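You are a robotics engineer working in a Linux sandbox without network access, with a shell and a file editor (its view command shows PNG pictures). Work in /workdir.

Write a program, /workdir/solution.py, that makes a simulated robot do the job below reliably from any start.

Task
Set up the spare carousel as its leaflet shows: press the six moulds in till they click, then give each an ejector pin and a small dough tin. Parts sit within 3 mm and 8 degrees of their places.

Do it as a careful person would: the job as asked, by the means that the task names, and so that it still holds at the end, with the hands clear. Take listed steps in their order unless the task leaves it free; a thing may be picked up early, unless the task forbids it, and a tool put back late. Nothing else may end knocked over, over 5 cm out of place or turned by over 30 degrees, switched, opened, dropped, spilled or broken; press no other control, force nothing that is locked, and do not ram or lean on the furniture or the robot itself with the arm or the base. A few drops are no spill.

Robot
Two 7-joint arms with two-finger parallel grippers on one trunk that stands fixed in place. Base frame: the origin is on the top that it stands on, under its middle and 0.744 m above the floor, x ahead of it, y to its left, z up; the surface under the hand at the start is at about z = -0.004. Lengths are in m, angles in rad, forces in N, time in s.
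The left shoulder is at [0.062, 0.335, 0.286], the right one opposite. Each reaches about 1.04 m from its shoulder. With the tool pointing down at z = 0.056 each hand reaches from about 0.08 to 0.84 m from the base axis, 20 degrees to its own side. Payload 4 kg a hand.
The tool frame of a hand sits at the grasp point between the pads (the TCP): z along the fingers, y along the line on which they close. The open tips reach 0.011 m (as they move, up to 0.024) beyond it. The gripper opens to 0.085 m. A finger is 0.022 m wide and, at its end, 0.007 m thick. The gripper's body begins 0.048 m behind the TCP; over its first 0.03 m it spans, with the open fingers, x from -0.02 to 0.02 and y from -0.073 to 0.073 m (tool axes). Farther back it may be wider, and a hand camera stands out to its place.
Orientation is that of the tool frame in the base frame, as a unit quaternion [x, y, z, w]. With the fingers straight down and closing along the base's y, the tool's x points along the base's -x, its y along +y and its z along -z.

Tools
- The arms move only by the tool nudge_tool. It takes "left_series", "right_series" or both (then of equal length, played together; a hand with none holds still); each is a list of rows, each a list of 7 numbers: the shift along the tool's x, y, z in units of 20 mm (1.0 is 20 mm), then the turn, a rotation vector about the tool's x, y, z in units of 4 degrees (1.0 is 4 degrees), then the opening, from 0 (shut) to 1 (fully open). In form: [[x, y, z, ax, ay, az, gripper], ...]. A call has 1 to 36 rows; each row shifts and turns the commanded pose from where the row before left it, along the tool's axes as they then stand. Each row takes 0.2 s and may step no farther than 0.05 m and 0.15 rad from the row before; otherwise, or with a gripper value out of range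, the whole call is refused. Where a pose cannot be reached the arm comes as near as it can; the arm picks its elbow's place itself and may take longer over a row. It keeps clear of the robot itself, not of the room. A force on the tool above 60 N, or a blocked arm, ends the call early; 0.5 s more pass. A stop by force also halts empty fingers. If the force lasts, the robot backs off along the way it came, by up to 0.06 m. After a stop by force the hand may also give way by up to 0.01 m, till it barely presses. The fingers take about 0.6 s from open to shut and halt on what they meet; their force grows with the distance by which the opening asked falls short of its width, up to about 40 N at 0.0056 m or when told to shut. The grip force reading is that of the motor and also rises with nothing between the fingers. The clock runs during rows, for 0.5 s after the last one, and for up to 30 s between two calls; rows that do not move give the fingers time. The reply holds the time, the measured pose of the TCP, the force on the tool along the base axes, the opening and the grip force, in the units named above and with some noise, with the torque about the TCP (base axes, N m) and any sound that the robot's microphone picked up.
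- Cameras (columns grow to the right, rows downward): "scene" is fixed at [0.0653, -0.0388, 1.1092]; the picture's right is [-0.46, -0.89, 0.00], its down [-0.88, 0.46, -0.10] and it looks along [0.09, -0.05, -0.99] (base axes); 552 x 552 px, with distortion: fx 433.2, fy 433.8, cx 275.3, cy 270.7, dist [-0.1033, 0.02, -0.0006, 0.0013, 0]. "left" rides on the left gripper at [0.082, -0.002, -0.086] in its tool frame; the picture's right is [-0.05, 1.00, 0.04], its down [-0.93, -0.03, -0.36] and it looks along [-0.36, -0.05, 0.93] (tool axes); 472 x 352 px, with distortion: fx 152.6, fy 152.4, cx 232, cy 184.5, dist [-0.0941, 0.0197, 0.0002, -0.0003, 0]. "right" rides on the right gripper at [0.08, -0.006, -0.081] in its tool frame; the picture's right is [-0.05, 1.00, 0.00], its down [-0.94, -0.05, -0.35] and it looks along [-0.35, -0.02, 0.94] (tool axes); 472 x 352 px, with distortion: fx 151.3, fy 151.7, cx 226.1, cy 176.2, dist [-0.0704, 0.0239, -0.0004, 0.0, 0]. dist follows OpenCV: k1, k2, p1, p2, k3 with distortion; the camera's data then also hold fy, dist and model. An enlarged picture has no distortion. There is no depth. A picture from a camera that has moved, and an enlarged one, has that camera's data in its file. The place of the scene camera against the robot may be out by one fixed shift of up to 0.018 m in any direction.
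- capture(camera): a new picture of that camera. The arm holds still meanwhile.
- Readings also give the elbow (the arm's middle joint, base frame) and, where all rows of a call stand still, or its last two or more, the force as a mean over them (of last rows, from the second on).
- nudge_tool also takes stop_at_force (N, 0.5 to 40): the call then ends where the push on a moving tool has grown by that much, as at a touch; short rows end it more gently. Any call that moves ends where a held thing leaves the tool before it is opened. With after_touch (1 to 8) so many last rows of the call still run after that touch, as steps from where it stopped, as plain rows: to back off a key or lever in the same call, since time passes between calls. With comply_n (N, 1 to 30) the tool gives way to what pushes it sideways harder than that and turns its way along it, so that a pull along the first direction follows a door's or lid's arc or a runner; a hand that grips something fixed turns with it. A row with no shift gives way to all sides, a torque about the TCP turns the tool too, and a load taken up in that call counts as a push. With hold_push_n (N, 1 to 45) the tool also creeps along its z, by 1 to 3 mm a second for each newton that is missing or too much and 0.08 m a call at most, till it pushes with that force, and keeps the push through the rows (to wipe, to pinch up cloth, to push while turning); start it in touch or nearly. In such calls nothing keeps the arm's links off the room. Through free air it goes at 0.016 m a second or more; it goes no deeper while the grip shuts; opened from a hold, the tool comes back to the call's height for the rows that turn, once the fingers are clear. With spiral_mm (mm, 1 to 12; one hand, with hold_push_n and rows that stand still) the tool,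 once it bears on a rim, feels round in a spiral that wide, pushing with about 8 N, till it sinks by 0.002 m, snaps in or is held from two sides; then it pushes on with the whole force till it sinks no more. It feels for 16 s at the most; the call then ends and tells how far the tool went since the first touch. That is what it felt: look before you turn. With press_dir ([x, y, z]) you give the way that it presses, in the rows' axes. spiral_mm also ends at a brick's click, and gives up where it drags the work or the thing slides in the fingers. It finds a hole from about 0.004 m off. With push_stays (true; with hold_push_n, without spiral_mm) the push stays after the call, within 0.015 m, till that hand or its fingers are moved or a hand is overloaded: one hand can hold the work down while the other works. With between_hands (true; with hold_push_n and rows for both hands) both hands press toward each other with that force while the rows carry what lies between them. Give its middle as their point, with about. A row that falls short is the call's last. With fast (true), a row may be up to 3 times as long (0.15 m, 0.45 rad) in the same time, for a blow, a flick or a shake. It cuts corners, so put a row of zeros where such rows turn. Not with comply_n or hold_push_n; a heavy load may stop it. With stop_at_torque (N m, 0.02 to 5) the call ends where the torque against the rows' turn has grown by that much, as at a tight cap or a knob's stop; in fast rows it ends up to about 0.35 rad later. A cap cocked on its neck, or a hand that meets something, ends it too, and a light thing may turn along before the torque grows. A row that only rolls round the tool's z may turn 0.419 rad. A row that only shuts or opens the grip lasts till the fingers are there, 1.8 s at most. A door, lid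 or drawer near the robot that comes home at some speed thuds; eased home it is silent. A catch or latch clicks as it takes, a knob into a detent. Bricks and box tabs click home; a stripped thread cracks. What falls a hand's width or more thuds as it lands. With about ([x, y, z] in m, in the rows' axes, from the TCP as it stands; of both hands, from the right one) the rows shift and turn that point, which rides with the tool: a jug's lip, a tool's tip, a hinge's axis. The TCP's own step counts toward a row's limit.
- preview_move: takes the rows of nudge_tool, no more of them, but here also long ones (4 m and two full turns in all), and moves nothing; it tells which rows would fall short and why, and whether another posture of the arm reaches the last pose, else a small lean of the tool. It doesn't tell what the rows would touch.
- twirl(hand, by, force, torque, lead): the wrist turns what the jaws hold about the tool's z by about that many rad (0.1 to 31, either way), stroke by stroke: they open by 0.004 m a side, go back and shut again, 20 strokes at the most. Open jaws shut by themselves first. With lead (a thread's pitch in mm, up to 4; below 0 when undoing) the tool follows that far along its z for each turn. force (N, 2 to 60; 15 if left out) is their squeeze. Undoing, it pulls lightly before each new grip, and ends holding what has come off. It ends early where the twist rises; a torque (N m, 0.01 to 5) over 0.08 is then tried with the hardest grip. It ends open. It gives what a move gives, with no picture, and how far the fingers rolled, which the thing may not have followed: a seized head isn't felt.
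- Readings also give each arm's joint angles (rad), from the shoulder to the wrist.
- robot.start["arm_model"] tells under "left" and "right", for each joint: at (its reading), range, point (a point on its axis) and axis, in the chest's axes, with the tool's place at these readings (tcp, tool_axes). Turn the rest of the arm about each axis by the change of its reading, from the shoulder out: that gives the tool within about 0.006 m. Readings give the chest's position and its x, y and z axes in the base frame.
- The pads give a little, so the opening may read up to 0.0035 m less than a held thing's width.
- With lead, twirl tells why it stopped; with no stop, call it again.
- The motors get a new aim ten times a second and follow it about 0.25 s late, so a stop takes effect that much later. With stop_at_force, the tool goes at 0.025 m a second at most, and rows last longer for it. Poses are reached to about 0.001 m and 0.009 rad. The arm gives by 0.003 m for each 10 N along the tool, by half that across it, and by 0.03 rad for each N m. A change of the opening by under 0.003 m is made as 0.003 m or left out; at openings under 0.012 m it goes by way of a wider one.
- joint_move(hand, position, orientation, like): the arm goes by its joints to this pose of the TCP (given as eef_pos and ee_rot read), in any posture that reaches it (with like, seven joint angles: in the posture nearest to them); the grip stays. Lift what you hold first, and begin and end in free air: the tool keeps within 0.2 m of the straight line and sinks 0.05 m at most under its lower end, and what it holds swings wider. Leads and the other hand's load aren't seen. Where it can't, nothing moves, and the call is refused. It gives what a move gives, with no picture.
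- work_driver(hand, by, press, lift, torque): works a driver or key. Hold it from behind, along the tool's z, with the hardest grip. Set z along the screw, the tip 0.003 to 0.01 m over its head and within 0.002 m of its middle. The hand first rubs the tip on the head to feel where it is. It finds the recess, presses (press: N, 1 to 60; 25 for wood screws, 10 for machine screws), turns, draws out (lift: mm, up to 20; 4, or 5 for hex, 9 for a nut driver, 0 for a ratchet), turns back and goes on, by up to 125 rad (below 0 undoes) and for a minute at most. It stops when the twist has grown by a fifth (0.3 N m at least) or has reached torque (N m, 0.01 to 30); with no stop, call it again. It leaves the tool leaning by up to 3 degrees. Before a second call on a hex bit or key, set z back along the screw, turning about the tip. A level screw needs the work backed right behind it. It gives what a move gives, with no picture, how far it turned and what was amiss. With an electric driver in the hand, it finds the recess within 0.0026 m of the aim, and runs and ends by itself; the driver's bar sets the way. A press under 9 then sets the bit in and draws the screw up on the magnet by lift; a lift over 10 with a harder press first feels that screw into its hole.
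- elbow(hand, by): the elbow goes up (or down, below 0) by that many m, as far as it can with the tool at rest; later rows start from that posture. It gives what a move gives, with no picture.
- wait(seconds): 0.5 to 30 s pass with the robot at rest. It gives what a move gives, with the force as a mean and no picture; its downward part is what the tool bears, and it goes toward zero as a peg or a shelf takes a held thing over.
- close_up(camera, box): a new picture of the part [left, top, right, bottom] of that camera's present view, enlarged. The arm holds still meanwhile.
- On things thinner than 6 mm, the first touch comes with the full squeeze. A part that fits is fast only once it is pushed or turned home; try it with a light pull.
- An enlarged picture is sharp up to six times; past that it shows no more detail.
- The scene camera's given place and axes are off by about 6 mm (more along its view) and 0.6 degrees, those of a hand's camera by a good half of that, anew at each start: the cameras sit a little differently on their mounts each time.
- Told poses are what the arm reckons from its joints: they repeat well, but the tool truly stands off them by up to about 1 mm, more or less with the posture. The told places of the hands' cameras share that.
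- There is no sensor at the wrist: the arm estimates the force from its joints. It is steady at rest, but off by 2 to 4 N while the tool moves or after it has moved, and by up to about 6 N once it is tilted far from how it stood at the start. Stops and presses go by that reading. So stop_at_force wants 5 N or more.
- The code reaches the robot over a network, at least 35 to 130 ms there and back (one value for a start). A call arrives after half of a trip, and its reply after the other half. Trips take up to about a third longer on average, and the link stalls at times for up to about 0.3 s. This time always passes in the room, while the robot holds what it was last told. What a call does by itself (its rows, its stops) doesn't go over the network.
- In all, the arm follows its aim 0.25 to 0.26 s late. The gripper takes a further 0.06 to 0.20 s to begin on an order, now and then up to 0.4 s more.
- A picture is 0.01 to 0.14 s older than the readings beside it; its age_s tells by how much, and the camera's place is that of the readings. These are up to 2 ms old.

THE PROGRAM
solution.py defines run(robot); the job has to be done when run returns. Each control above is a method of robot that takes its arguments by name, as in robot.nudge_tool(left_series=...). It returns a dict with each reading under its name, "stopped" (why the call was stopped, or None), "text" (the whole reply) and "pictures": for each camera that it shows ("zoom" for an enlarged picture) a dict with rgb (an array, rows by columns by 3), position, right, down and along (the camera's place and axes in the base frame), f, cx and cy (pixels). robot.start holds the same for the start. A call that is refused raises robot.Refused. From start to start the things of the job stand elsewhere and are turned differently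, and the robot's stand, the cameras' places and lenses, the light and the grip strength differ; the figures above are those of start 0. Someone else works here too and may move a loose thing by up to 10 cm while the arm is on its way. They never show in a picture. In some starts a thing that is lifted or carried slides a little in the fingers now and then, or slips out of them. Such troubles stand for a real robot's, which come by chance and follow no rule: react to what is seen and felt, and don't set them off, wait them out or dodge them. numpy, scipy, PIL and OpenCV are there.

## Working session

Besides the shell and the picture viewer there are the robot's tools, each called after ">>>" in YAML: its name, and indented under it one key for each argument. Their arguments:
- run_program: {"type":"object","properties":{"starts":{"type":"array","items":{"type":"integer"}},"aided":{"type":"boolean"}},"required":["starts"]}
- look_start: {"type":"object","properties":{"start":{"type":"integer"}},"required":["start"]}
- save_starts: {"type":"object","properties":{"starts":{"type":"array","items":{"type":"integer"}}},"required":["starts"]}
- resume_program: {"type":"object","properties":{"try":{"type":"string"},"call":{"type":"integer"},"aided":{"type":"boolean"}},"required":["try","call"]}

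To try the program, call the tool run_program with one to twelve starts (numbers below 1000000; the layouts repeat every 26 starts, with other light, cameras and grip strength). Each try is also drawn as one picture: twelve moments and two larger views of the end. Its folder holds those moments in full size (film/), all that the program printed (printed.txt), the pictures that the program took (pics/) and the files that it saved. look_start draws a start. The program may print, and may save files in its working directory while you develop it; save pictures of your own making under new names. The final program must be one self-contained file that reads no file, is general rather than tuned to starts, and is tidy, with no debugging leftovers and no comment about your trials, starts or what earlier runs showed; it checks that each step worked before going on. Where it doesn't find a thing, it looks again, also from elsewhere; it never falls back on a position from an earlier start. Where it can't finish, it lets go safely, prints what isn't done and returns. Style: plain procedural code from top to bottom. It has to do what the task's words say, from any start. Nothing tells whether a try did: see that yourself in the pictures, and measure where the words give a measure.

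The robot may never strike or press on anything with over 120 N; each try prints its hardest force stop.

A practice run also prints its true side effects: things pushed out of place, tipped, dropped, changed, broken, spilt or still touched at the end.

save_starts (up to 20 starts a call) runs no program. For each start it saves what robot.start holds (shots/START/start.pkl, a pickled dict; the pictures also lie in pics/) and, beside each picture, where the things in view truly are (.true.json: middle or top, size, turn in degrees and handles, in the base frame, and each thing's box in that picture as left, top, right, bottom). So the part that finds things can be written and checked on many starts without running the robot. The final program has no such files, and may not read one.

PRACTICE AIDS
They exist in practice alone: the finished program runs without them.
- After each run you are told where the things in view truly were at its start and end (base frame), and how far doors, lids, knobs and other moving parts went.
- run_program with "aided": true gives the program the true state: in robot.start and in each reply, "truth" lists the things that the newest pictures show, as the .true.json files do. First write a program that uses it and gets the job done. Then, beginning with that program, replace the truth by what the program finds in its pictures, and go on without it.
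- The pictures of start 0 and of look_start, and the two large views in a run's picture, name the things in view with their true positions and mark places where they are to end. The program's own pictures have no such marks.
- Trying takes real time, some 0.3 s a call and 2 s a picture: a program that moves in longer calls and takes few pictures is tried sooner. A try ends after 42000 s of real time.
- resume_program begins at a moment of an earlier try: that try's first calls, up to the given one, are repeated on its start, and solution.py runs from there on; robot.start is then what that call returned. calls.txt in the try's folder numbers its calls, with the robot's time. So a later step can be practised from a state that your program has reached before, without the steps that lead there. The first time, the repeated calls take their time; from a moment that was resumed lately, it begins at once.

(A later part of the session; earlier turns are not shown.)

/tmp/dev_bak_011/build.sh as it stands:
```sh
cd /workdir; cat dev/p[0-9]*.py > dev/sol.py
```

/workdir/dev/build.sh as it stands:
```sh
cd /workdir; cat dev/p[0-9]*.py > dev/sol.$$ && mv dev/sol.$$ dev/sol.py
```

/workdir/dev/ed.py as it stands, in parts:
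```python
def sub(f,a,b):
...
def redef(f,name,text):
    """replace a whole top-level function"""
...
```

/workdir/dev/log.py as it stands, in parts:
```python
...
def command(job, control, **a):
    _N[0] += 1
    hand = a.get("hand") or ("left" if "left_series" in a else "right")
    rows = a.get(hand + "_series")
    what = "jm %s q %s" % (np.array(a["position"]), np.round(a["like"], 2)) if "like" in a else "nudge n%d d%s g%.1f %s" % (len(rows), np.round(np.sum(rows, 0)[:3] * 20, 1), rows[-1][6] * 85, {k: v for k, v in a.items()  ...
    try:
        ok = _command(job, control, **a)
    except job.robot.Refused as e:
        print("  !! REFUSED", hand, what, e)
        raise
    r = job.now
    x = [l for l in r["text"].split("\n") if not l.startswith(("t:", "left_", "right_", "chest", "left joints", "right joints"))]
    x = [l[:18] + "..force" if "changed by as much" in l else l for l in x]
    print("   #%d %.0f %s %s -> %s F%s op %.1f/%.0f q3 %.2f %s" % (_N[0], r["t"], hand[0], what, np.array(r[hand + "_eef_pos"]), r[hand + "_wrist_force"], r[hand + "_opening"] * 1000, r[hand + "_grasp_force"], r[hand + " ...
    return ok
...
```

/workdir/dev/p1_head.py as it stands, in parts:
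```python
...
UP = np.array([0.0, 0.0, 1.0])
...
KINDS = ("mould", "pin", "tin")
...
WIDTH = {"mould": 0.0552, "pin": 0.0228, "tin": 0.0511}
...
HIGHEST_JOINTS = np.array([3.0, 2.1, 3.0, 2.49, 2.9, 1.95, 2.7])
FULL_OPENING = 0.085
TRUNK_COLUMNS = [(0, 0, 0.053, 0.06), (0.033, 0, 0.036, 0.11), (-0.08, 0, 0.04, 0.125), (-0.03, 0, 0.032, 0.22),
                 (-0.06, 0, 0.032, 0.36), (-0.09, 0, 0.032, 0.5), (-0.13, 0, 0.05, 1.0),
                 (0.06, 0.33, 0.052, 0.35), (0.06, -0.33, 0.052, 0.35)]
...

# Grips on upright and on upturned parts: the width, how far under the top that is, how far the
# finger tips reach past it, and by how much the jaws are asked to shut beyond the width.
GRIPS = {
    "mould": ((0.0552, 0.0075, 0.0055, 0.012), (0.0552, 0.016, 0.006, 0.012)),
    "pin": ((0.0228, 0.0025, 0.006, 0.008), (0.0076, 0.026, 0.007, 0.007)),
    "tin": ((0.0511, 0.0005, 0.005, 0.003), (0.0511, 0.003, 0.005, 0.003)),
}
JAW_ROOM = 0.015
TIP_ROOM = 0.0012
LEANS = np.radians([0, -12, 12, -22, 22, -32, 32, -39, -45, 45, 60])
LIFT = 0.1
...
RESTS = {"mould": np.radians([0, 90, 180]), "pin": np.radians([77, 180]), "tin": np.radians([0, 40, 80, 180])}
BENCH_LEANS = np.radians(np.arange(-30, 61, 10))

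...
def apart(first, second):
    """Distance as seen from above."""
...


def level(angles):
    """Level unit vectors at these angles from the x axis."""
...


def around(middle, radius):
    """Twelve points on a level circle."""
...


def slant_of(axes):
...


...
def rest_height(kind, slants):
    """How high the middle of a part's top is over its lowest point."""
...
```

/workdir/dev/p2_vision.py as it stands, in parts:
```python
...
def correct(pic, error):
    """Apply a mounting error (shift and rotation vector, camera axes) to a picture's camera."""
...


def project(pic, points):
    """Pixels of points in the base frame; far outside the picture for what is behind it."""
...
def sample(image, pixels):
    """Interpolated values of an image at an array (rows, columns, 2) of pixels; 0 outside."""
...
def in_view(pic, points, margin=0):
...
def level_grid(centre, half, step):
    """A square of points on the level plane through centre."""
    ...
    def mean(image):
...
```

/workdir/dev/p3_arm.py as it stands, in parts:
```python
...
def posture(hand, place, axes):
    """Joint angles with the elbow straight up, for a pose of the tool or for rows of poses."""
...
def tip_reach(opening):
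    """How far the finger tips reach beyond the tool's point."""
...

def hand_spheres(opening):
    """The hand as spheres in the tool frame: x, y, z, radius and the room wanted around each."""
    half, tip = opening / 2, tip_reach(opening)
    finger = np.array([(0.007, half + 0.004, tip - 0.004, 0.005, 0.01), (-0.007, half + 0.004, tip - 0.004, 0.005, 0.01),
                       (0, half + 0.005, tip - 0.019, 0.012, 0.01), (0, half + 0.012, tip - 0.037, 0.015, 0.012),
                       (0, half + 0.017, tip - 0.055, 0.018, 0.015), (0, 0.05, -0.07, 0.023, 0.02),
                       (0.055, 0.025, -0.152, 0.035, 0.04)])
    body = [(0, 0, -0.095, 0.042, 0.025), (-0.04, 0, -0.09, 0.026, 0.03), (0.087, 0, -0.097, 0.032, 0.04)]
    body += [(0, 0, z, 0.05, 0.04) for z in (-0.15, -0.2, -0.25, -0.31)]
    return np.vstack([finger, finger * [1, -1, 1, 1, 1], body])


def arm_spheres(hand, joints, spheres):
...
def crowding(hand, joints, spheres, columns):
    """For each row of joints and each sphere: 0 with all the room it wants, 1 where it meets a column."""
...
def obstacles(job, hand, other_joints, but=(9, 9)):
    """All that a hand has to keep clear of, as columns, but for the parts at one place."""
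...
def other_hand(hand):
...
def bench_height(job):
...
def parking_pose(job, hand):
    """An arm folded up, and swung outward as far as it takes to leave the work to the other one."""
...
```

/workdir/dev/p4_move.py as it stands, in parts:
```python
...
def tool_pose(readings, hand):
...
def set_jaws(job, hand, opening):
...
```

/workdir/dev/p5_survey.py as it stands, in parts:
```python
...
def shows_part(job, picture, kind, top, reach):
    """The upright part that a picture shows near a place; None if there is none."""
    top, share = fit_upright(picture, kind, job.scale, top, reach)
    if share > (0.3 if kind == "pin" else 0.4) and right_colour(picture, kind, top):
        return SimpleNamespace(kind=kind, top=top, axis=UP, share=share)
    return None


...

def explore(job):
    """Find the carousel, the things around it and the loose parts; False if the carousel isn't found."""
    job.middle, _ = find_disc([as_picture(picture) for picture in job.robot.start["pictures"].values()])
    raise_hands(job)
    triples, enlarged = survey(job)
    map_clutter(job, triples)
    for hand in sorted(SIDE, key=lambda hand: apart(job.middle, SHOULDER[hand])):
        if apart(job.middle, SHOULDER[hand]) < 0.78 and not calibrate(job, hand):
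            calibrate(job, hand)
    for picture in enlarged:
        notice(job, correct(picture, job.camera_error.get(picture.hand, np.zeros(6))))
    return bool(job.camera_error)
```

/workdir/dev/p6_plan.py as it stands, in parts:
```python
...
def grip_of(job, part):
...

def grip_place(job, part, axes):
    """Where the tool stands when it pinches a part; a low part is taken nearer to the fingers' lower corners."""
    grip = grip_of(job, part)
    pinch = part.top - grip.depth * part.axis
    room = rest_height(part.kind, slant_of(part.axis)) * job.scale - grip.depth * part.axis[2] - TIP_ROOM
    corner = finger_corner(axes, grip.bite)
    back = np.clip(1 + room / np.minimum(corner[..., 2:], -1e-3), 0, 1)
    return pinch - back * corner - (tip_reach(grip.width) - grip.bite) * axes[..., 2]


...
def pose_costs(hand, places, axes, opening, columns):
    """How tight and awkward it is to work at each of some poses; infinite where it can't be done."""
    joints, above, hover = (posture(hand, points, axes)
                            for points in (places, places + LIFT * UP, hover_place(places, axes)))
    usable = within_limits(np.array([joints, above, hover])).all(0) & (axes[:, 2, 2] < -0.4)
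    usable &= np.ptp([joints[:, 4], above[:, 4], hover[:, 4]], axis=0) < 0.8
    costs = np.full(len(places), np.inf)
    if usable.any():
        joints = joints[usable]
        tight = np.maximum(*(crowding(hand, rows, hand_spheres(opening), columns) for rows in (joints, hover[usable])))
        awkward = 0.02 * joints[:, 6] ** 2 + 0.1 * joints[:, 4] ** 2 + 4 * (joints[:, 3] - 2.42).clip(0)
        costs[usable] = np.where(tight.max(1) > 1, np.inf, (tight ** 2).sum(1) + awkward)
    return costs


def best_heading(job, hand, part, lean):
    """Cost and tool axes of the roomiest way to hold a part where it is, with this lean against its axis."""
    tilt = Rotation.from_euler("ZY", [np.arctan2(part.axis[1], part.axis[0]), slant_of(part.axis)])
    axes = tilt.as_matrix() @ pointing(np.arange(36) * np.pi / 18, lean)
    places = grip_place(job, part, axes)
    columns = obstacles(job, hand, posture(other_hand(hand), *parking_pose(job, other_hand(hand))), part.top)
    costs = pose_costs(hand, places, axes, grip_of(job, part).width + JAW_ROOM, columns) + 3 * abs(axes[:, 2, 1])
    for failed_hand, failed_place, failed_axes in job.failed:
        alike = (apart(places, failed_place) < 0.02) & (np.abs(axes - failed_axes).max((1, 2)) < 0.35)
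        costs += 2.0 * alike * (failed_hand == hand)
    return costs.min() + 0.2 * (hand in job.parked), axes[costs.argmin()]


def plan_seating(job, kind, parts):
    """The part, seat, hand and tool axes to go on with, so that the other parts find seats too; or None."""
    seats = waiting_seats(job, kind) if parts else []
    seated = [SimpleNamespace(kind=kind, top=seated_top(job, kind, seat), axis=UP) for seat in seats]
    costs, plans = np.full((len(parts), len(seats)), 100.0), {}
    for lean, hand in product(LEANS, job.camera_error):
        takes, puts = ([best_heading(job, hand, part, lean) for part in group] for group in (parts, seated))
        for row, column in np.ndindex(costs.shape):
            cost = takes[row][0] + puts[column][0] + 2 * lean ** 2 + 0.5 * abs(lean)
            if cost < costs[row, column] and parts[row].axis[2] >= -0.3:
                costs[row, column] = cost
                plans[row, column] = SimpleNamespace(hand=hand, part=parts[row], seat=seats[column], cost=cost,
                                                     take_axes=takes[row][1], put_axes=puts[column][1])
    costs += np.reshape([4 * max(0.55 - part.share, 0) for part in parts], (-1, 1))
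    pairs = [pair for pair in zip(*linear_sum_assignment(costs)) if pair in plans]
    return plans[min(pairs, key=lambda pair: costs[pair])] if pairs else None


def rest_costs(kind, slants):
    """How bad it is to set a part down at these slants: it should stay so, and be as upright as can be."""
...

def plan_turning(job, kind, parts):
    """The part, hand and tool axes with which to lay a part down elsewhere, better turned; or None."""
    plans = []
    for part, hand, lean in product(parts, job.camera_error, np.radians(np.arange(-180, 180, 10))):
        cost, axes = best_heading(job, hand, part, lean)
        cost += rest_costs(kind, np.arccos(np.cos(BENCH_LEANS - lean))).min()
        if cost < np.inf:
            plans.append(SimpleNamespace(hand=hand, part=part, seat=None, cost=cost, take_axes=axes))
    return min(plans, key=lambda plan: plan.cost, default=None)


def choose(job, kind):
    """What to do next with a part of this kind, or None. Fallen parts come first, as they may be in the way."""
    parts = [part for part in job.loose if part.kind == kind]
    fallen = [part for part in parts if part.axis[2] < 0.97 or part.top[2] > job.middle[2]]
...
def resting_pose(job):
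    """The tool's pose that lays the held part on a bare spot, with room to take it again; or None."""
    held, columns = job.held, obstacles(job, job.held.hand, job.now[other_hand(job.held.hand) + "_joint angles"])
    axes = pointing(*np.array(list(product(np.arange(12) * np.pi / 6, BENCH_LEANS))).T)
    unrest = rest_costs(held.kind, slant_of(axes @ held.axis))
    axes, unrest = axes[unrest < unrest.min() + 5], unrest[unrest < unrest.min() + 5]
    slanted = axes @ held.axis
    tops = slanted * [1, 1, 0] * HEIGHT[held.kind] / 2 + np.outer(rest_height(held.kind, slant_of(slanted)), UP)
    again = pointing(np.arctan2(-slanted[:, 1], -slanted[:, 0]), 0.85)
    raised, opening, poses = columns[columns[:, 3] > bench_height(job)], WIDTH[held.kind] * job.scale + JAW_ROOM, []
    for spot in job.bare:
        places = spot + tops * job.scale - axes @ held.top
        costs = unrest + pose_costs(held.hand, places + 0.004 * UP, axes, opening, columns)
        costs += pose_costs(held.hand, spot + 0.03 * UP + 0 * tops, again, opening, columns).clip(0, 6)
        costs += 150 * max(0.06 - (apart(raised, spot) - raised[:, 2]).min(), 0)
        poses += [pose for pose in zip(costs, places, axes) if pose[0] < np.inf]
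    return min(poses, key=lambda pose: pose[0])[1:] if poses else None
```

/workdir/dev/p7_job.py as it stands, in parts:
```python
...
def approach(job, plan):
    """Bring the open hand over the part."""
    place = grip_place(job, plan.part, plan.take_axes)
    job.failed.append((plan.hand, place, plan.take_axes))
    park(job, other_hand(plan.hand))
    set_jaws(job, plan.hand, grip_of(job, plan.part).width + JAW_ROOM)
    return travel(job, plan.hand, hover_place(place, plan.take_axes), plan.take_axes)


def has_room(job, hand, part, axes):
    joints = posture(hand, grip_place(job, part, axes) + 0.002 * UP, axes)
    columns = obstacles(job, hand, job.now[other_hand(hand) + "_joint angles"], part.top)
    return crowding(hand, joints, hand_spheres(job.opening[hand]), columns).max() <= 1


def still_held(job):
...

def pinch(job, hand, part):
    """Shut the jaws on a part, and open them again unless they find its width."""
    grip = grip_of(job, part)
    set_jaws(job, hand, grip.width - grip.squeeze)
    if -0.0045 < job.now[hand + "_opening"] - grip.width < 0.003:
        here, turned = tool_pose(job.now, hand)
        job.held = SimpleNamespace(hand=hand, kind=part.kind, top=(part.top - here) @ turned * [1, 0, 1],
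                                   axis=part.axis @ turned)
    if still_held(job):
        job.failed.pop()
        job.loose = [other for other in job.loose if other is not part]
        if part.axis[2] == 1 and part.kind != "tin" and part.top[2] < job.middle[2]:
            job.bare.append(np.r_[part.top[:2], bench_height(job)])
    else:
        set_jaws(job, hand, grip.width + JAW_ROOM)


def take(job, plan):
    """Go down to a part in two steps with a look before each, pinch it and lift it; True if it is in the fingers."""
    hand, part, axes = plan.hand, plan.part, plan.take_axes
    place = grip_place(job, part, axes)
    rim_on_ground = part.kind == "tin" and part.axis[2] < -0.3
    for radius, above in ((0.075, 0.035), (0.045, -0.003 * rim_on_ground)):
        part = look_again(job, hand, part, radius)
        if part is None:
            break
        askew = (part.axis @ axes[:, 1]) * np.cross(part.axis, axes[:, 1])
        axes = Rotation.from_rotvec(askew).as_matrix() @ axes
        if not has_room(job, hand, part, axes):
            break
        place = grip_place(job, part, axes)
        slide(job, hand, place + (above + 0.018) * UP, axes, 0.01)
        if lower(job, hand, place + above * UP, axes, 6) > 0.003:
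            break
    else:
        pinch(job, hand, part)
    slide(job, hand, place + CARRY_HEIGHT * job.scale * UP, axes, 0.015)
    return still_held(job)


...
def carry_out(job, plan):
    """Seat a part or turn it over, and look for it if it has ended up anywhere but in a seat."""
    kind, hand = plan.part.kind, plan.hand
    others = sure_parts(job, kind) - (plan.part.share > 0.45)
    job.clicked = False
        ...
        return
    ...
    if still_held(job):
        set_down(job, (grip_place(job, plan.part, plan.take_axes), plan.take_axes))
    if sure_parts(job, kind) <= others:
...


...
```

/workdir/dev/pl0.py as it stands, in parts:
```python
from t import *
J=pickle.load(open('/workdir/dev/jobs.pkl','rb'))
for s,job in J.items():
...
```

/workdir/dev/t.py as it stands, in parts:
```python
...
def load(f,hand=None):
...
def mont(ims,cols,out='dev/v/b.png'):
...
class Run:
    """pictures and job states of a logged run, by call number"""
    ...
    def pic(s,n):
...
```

```bash
cd /workdir/dev && cat > pl1.py <<'E'
from t import *
import copy
J=pickle.load(open('/workdir/dev/jobs.pkl','rb'))
rng=np.random.default_rng(1)
def lean(axes, axis): return np.degrees(np.arctan2(axis @ axes[:, 0], -axis @ axes[:, 2]))
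for s,job0 in list(J.items())[int(sys.argv[1])::2]:
    print('---',s,job0.middle,list(job0.camera_error))
    for kind,slant in (('pin',77),('pin',77),('pin',77),('pin',180),('mould',90),('mould',180),('tin',180)):
        job=copy.deepcopy(job0); job.failed=[]; job.parked=set(); k=KINDS.index(kind); job.filled=[k]*6
        job.bare=[np.r_[p.top[:2],bench_height(job)] for p in job.loose if KINDS.index(p.kind)<k]
        job.loose=[p for p in job.loose if KINDS.index(p.kind)>=k]
        P=[p for p in job.loose if p.kind==kind and p.share>.48]; rng.shuffle(P)
        for i,p in enumerate(P[1:3]): job.loose=[q for q in job.loose if q is not p]; job.filled[2*i]+=1; job.bare+=[np.r_[p.top[:2],bench_height(job)]]*(k<2)
        p=P[0]; sl=np.radians(slant); p.axis=level(np.array(rng.uniform(0,7)))*np.sin(sl)+np.cos(sl)*UP; p.top[2]=bench_height(job)+rest_height(kind,sl)*job.scale+0.004*(k==2)
        out=[]; t0=time.time(); at=p.top[:2].round(2)
        for i in range(4):
            plan=choose(job,kind)
            if not plan or plan.part is not p: out.append('NONE'); break
            out.append('%s t%.0f/l%.0f/c%.1f'%(plan.hand[0],lean(plan.take_axes,UP),lean(plan.take_axes,p.axis),plan.cost))
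            if plan.seat is not None: out.append('seat'); break
            here=grip_place(job,p,plan.take_axes); job.held=SimpleNamespace(hand=plan.hand,kind=kind,top=(p.top-here)@plan.take_axes,axis=p.axis@plan.take_axes)
            o=other_hand(plan.hand); job.now={o+'_joint angles':posture(o,*parking_pose(job,o))}; job.loose=[q for q in job.loose if q is not p]
            r=resting_pose(job)
            if not r: out.append('NOREST'); break
            p.top,p.axis=r[0]+r[1]@job.held.top,r[1]@job.held.axis; job.loose.append(p); out.append('-> t%.0f s%.0f'%(lean(r[1],UP),np.degrees(slant_of(p.axis))))
            if p.axis[2]>.97 or kind=='tin' and p.axis[2]>-.2: break
        print(kind,slant,at,*out,'%.1fs'%(time.time()-t0))
E
python3 pl1.py 0 > /tmp/a.txt & python3 pl1.py 1 > /tmp/b.txt; wait; cat /tmp/a.txt /tmp/b.txt
```

```text
--- 0 [ 0.3133 -0.2412  0.0405] ['right', 'left']
pin 77 [ 0.05 -0.11] NONE 4.2s
pin 77 [ 0.25 -0.01] l t32/l-45/c4.7 seat 1.0s
pin 77 [ 0.25 -0.01] l t7/l-70/c12.6 -> t10 s80 l t48/l-32/c3.1 seat 2.7s
pin 180 [ 0.47 -0.16] r t-40/l140/c16.1 -> t50 s90 r t-10/l-100/c12.8 -> t-20 s80 r t41/l-39/c3.6 seat 4.0s
mould 90 [0.19 0.05] r t-10/l80/c8.5 -> t60 s20 r t-2/l-22/c0.6 seat 2.9s
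mould 180 [0.45 0.1 ] l t-30/l150/c12.7 -> t50 s100 l t-40/l60/c6.2 seat 2.5s
tin 180 [ 0.37 -0.5 ] r t-40/l140/c11.6 -> t50 s90 1.0s
--- 15 [ 0.3127 -0.319   0.0408] ['right', 'left']
pin 77 [ 0.5  -0.06] l t32/l-45/c4.2 seat 0.8s
pin 77 [ 0.13 -0.14] l t-17/l60/c8.8 seat 0.8s
pin 77 [0.48 0.03] r t45/l-32/c2.7 seat 0.8s
pin 180 [ 0.45 -0.24] r t-40/l140/c13.0 -> t60 s80 r t10/l90/c12.3 -> t10 s80 l t-20/l60/c4.5 seat 4.3s
mould 90 [ 0.58 -0.09] r t-20/l-110/c12.9 -> t-20 s90 r t58/l-32/c2.3 seat 2.5s
mould 180 [ 0.58 -0.09] r t-30/l150/c13.3 -> t50 s100 r t-41/l60/c2.6 -> t50 s10 3.1s
tin 180 [ 0.27 -0.54] r t-40/l140/c11.6 -> t60 s80 1.3s
--- 3 [ 0.3986 -0.6604  0.047 ] ['right']
pin 77 [ 0.55 -0.69] NONE 1.4s
pin 77 [ 0.08 -0.59] r t-45/l32/c3.7 seat 0.4s
pin 77 [ 0.54 -0.54] r t7/l-70/c13.3 -> t10 s80 r t48/l-32/c3.5 seat 1.0s
pin 180 [ 0.55 -0.69] NONE 1.5s
mould 90 [ 0.38 -0.41] r t45/l-45/c3.1 seat 0.4s
mould 180 [ 0.36 -0.31] r t-30/l150/c13.0 -> t60 s90 r t-10/l80/c9.3 -> t60 s20 r t-2/l-22/c0.6 seat 1.9s
tin 180 [ 0.25 -0.85] r t-40/l140/c11.7 -> t60 s80 0.6s
--- 24 [ 0.3204 -0.0564  0.0421] ['right', 'left']
pin 77 [0.26 0.17] r t38/l-39/c4.0 seat 1.2s
pin 77 [ 0.08 -0.05] l t-32/l45/c5.4 seat 0.7s
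pin 77 [ 0.18 -0.03] NONE 2.1s
pin 180 [0.26 0.17] l t-40/l140/c11.9 NOREST 0.8s
mould 90 [ 0.14 -0.13] r t-30/l60/c1.3 -> t60 s0 1.1s
mould 180 [0.4  0.37] l t-30/l150/c12.8 NOREST 0.9s
tin 180 [ 0.39 -0.23] r t-40/l140/c11.6 -> t60 s80 1.1s
--- 9 [0.3553 0.0366 0.0368] ['right', 'left']
pin 77 [0.22 0.03] r t17/l-60/c13.7 -> t20 s80 r t48/l-32/c3.1 seat 2.6s
pin 77 [0.49 0.09] NONE 3.0s
pin 77 [ 0.43 -0.1 ] NONE 3.1s
pin 180 [0.38 0.25] l t-40/l140/c11.9 -> t50 s90 l t-10/l-100/c12.8 -> t-20 s80 l t41/l-39/c3.9 seat 3.9s
mould 90 [0.27 0.31] r t45/l-45/c2.5 seat 0.9s
mould 180 [0.69 0.25] NONE 2.1s
tin 180 [ 0.27 -0.12] r t-40/l140/c12.4 -> t60 s80 0.9s
--- 16 [ 0.2096 -0.7089  0.0391] ['right']
pin 77 [ 0.05 -0.5 ] NONE 1.0s
pin 77 [ 0.1  -0.59] r t-7/l70/c14.4 -> t-10 s80 r t-20/l60/c7.9 seat 0.8s
pin 77 [ 0.03 -0.57] r t-17/l60/c8.5 seat 0.3s
pin 180 [ 0.37 -0.46] r t-40/l140/c12.0 NOREST 0.4s
mould 90 [ 0.21 -0.44] r t-30/l60/c3.4 seat 0.4s
mould 180 [ 0.45 -0.44] r t-30/l150/c13.2 NOREST 0.5s
tin 180 [ 0.05 -1.04] r t-40/l140/c11.7 NOREST 0.4s
--- 20 [ 0.3274 -0.0533  0.0446] ['right', 'left']
pin 77 [ 0.11 -0.03] r t23/l100/c15.6 -> t20 s80 r t35/l-45/c3.8 seat 2.4s
pin 77 [0.58 0.23] r t32/l-45/c5.6 seat 1.1s
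pin 77 [0.13 0.16] r t-3/l-80/c14.0 -> t-0 s80 r t48/l-32/c2.6 seat 2.6s
pin 180 [0.58 0.23] r t-40/l140/c12.0 -> t60 s80 l t-35/l45/c4.4 seat 2.3s
mould 90 [0.34 0.19] r t-30/l60/c1.0 -> t60 s0 1.6s
mould 180 [0.37 0.29] r t-30/l150/c12.7 -> t60 s90 l t-45/l45/c3.1 seat 2.3s
tin 180 [ 0.25 -0.37] r t-40/l140/c11.6 -> t60 s80 1.3s
--- 8 [ 0.3454 -0.3261  0.0424] ['right']
pin 77 [0.27 0.14] r t38/l-39/c4.7 seat 0.4s
pin 77 [ 0.37 -0.04] r t45/l-32/c4.0 seat 0.4s
pin 77 [ 0.59 -0.05] r t3/l80/c14.2 -> t-0 s80 r t48/l-32/c3.8 seat 1.5s
pin 180 [0.32 0.06] r t-40/l140/c12.0 -> t50 s90 r t45/l-45/c6.4 seat 1.2s
mould 90 [0.36 0.02] r t45/l-45/c3.4 seat 0.6s
mould 180 [0.36 0.02] r t-30/l150/c12.7 -> t50 s100 r t-30/l70/c4.3 -> t50 s20 r t-20/l-0/c0.1 seat 2.2s
tin 180 [ 0.26 -0.53] r t-40/l140/c11.6 -> t60 s80 0.7s
```

```bash
cd /workdir/dev && python3 - <<'E'
from ed import *
import re
sub('p1_head.py','''# Grips on upright and on upturned parts: the width,''','''# Grips by a part's head and by its foot: the width,''')
sub('p1_head.py','-39, -45, 45, 60])','-39, -45, 45])')
sub('p1_head.py','np.arange(-30, 61, 10)','np.arange(-40, 71, 10)')
redef('p2_vision.py','right_colour','''
def patch_look(pic, centre, half):
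    """The colour of a level square, and how much pattern it has beyond smooth shading."""
    face = np.float32(sample(pic.rgb, project(pic, level_grid(centre, half, half / 7))))
    shading = np.polynomial.polynomial.polyvander2d(*np.indices(face.shape[:2]).reshape(2, -1), [2, 2])
    grey = face.mean(-1).ravel()
    pattern = grey - shading @ np.linalg.lstsq(shading, grey, rcond=None)[0]
    return np.median(face, (0, 1)), pattern.std() / max(np.median(grey), 1)


def right_colour(pic, kind, top):
    """Dough is yellow; moulds and pins are grey, and the head of a pin is plain."""
    (red, green, blue), pattern = patch_look(pic, top, 0.24 * WIDTH[kind])
    if kind == "tin":
        return blue < 0.7 * green and 0.5 * red < green < 1.15 * red
    return min(red, green, blue) > 0.62 * max(red, green, blue) and (kind == "mould" or pattern < 0.04)
''')
sub('p5_survey.py','''def explore(job):''','''def bare_spots(job, pictures):
    """Places among the moulds and pins where a picture shows nothing but the bench."""
    tops = np.reshape([part.top for part in job.loose if part.kind != "tin"], (-1, 3))
    return [spot for spot in level_grid([*job.middle[:2], bench_height(job)], 0.66, 0.06).reshape(-1, 3)
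            if spot[0] > 0.08 and (apart(tops, spot) < 0.15).any()
            and any(in_view(pic, around(spot, 0.05)).all() and patch_look(pic, spot, 0.035)[1] < 0.04 for pic in pictures)]


def explore(job):''')
sub('p5_survey.py','''    return bool(job.camera_error)''','''    job.bare = bare_spots(job, enlarged)
    return bool(job.camera_error)''')
redef('p6_plan.py','grip_of','''
def grip_on(job, kind, by_foot=False):
    width, depth, bite, squeeze = GRIPS[kind][by_foot]
    return SimpleNamespace(width=width * job.scale, depth=depth, bite=bite, squeeze=squeeze)
''')
f='p6_plan.py'
sub(f,'def grip_place(job, part, axes):','def grip_place(job, part, grip, axes):')
sub(f,'    grip = grip_of(job, part)\n','')
sub(f,'def best_heading(job, hand, part, lean):','def best_heading(job, hand, part, grip, lean):')
sub(f,'places = grip_place(job, part, axes)','places = grip_place(job, part, grip, axes)')
sub(f,'grip_of(job, part).width','grip.width')
sub(f,'100.0), {}\n','100.0), {}\n    grip = grip_on(job, kind)\n')
sub(f,'best_heading(job, hand, part, lean) for','best_heading(job, hand, part, grip, lean) for')
sub(f,'''seat=seats[column], cost=cost,
                                                     take_axes''','''seat=seats[column], cost=cost,
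                                                     grip=grip, take_axes''')
sub(f,'(axes[:, 2, 2] < -0.4)','(axes[:, 2, 2] < -0.3)')
sub(f,'''        costs[usable] = np.where(tight.max(1) > 1, np.inf, (tight ** 2).sum(1) + awkward)''',
'''        risky = (tight ** 2).sum(1) + 30 * (tight[:, FINGER_SPHERES:].max(1) - 0.6).clip(0)
        costs[usable] = np.where(tight.max(1) > 1, np.inf, risky + awkward)''')
redef(f,'plan_turning','''
def plan_turning(job, kind, parts):
    """The part, hand, grip and tool axes with which to lay a part down elsewhere, better turned; or None."""
    plans = []
    for part, hand, lean in product(parts, job.camera_error, np.radians(np.arange(-180, 180, 10))):
        upturned = bool(part.axis[2] < -0.3)
        for by_foot in {upturned, upturned or kind == "pin" and bool(part.axis[2] < 0.7)}:
            grip = grip_on(job, kind, by_foot)
            cost, axes = best_heading(job, hand, part, grip, lean)
            cost += rest_costs(kind, np.arccos(np.cos(BENCH_LEANS[1:-1] - lean))).min()
            if cost < np.inf and (not by_foot or np.cos(lean) < 0.2):
                plans.append(SimpleNamespace(hand=hand, part=part, seat=None, cost=cost, grip=grip, take_axes=axes))
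    return min(plans, key=lambda plan: plan.cost, default=None)
''')
sub(f,'''    unrest = rest_costs(held.kind, slant_of(axes @ held.axis))
    axes, unrest = axes[unrest < unrest.min() + 5], unrest[unrest < unrest.min() + 5]
    slanted = axes @ held.axis
''','''    slanted = axes @ held.axis
    unrest = rest_costs(held.kind, slant_of(slanted))
''')
redef('p3_arm.py','hand_spheres','''
def hand_spheres(opening):
    """The hand as spheres in the tool frame, the fingers first: x, y, z, radius and the room wanted around each."""
    half, tip = opening / 2, tip_reach(opening)
    side = [(x, half + 0.004, tip - 0.004, 0.005, 0.01) for x in (-0.007, 0.007)]
    side += [(0, half + 0.005, tip - 0.019, 0.012, 0.01), (0, half + 0.012, tip - 0.037, 0.015, 0.012),
             (0, half + 0.017, tip - 0.055, 0.018, 0.015), (0, 0.05, -0.07, 0.023, 0.02),
             (0.055, 0.025, -0.152, 0.035, 0.04)]
    body = [(0, 0, -0.095, 0.042, 0.025), (-0.04, 0, -0.09, 0.026, 0.03), (0.087, 0, -0.097, 0.032, 0.04)]
    body += [(0, 0, z, 0.05, 0.04) for z in (-0.15, -0.2, -0.25, -0.31)]
    return np.array([(x, sign * y, *rest) for x, y, *rest in side for sign in (-1, 1)] + body)
''')
sub('p1_head.py','FULL_OPENING = 0.085\n','FULL_OPENING = 0.085\nFINGER_SPHERES = 10\n')
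f='p7_job.py'
sub(f,'''    place = grip_place(job, plan.part, plan.take_axes)
    job.failed''','''    place = grip_place(job, plan.part, plan.grip, plan.take_axes)
    job.failed''')
sub(f,'grip_of(job, plan.part).width','plan.grip.width')
redef(f,'has_room','''
def has_room(job, hand, part, place, axes):
    columns = obstacles(job, hand, job.now[other_hand(hand) + "_joint angles"], part.top)
    return crowding(hand, posture(hand, place + 0.002 * UP, axes), hand_spheres(job.opening[hand]), columns).max() <= 1
''')
redef(f,'pinch','''
def pinch(job, hand, part, grip):
    """Shut the jaws on a part, and open them again unless they find its width."""
    set_jaws(job, hand, grip.width - grip.squeeze)
    if -0.0045 < job.now[hand + "_opening"] - grip.width < 0.003:
        here, turned = tool_pose(job.now, hand)
        beside = (part.top - grip.depth * part.axis - here) @ turned * [0, 1, 0]
        job.held = SimpleNamespace(hand=hand, kind=part.kind, top=(part.top - here) @ turned - beside,
                                   axis=part.axis @ turned)
    if still_held(job):
        job.failed.pop()
    else:
        set_jaws(job, hand, grip.width + JAW_ROOM)
    job.loose = [other for other in job.loose if other is not part]
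''')
sub(f,'''    place = grip_place(job, part, axes)
    rim_on''','''    place = grip_place(job, part, plan.grip, axes)
    rim_on''')
sub(f,'''        if not has_room(job, hand, part, axes):
            break
        place = grip_place(job, part, axes)
''','''        place = grip_place(job, part, plan.grip, axes)
        if not has_room(job, hand, part, place, axes):
            break
''')
sub(f,'pinch(job, hand, part)\n','pinch(job, hand, part, plan.grip)\n')
sub(f,'(grip_place(job, plan.part, plan.take_axes), plan.take_axes)','(grip_place(job, plan.part, plan.grip, plan.take_axes), plan.take_axes)')
sub('pl1.py','grip_place(job,p,plan.take_axes)','grip_place(job,p,plan.grip,plan.take_axes)')
E
cat > b0.py <<'E'
from t import *
ims=[]
for r in sys.argv[1:]:
    R=Run(r); n0=[n for n,L in R.looks.items() if L.kind][0]; job=R.job(n0)
    pics=[correct(load(L.file,L.hand),job.camera_error.get(L.hand,np.zeros(6))) for n,L in R.looks.items() if n<n0 and not len(R.states[n]['clutter'])]
    t0=time.time(); B=bare_spots(job,pics); print(r,len(pics),len(B),time.time()-t0)
    g=level_grid([0.35,job.middle[1],bench_height(job)],0.6,0.002); best=np.full(g.shape[:2],9.); im=np.zeros((*g.shape[:2],3),np.uint8)
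    for p in pics:
        d=np.where(in_view(p,g),apart(g,p.place),9); im[d<best]=sample(p.rgb,project(p,g))[d<best][:,::-1]; best=np.minimum(best,d)
    for b in B: cv2.circle(im,tuple(int(v) for v in (b-g[0,0])[:2]/0.002),3,(0,0,255),-1)
    ims.append(im[:,100:520])
mont(ims,len(ims),'/workdir/dev/v/b.png')
E
python3 b0.py 011_start1 011_start2 011_start12
```

```text
011_start1 18 31 0.2120985984802246
011_start2 16 35 0.22205281257629395
011_start12 20 18 0.21957159042358398
```

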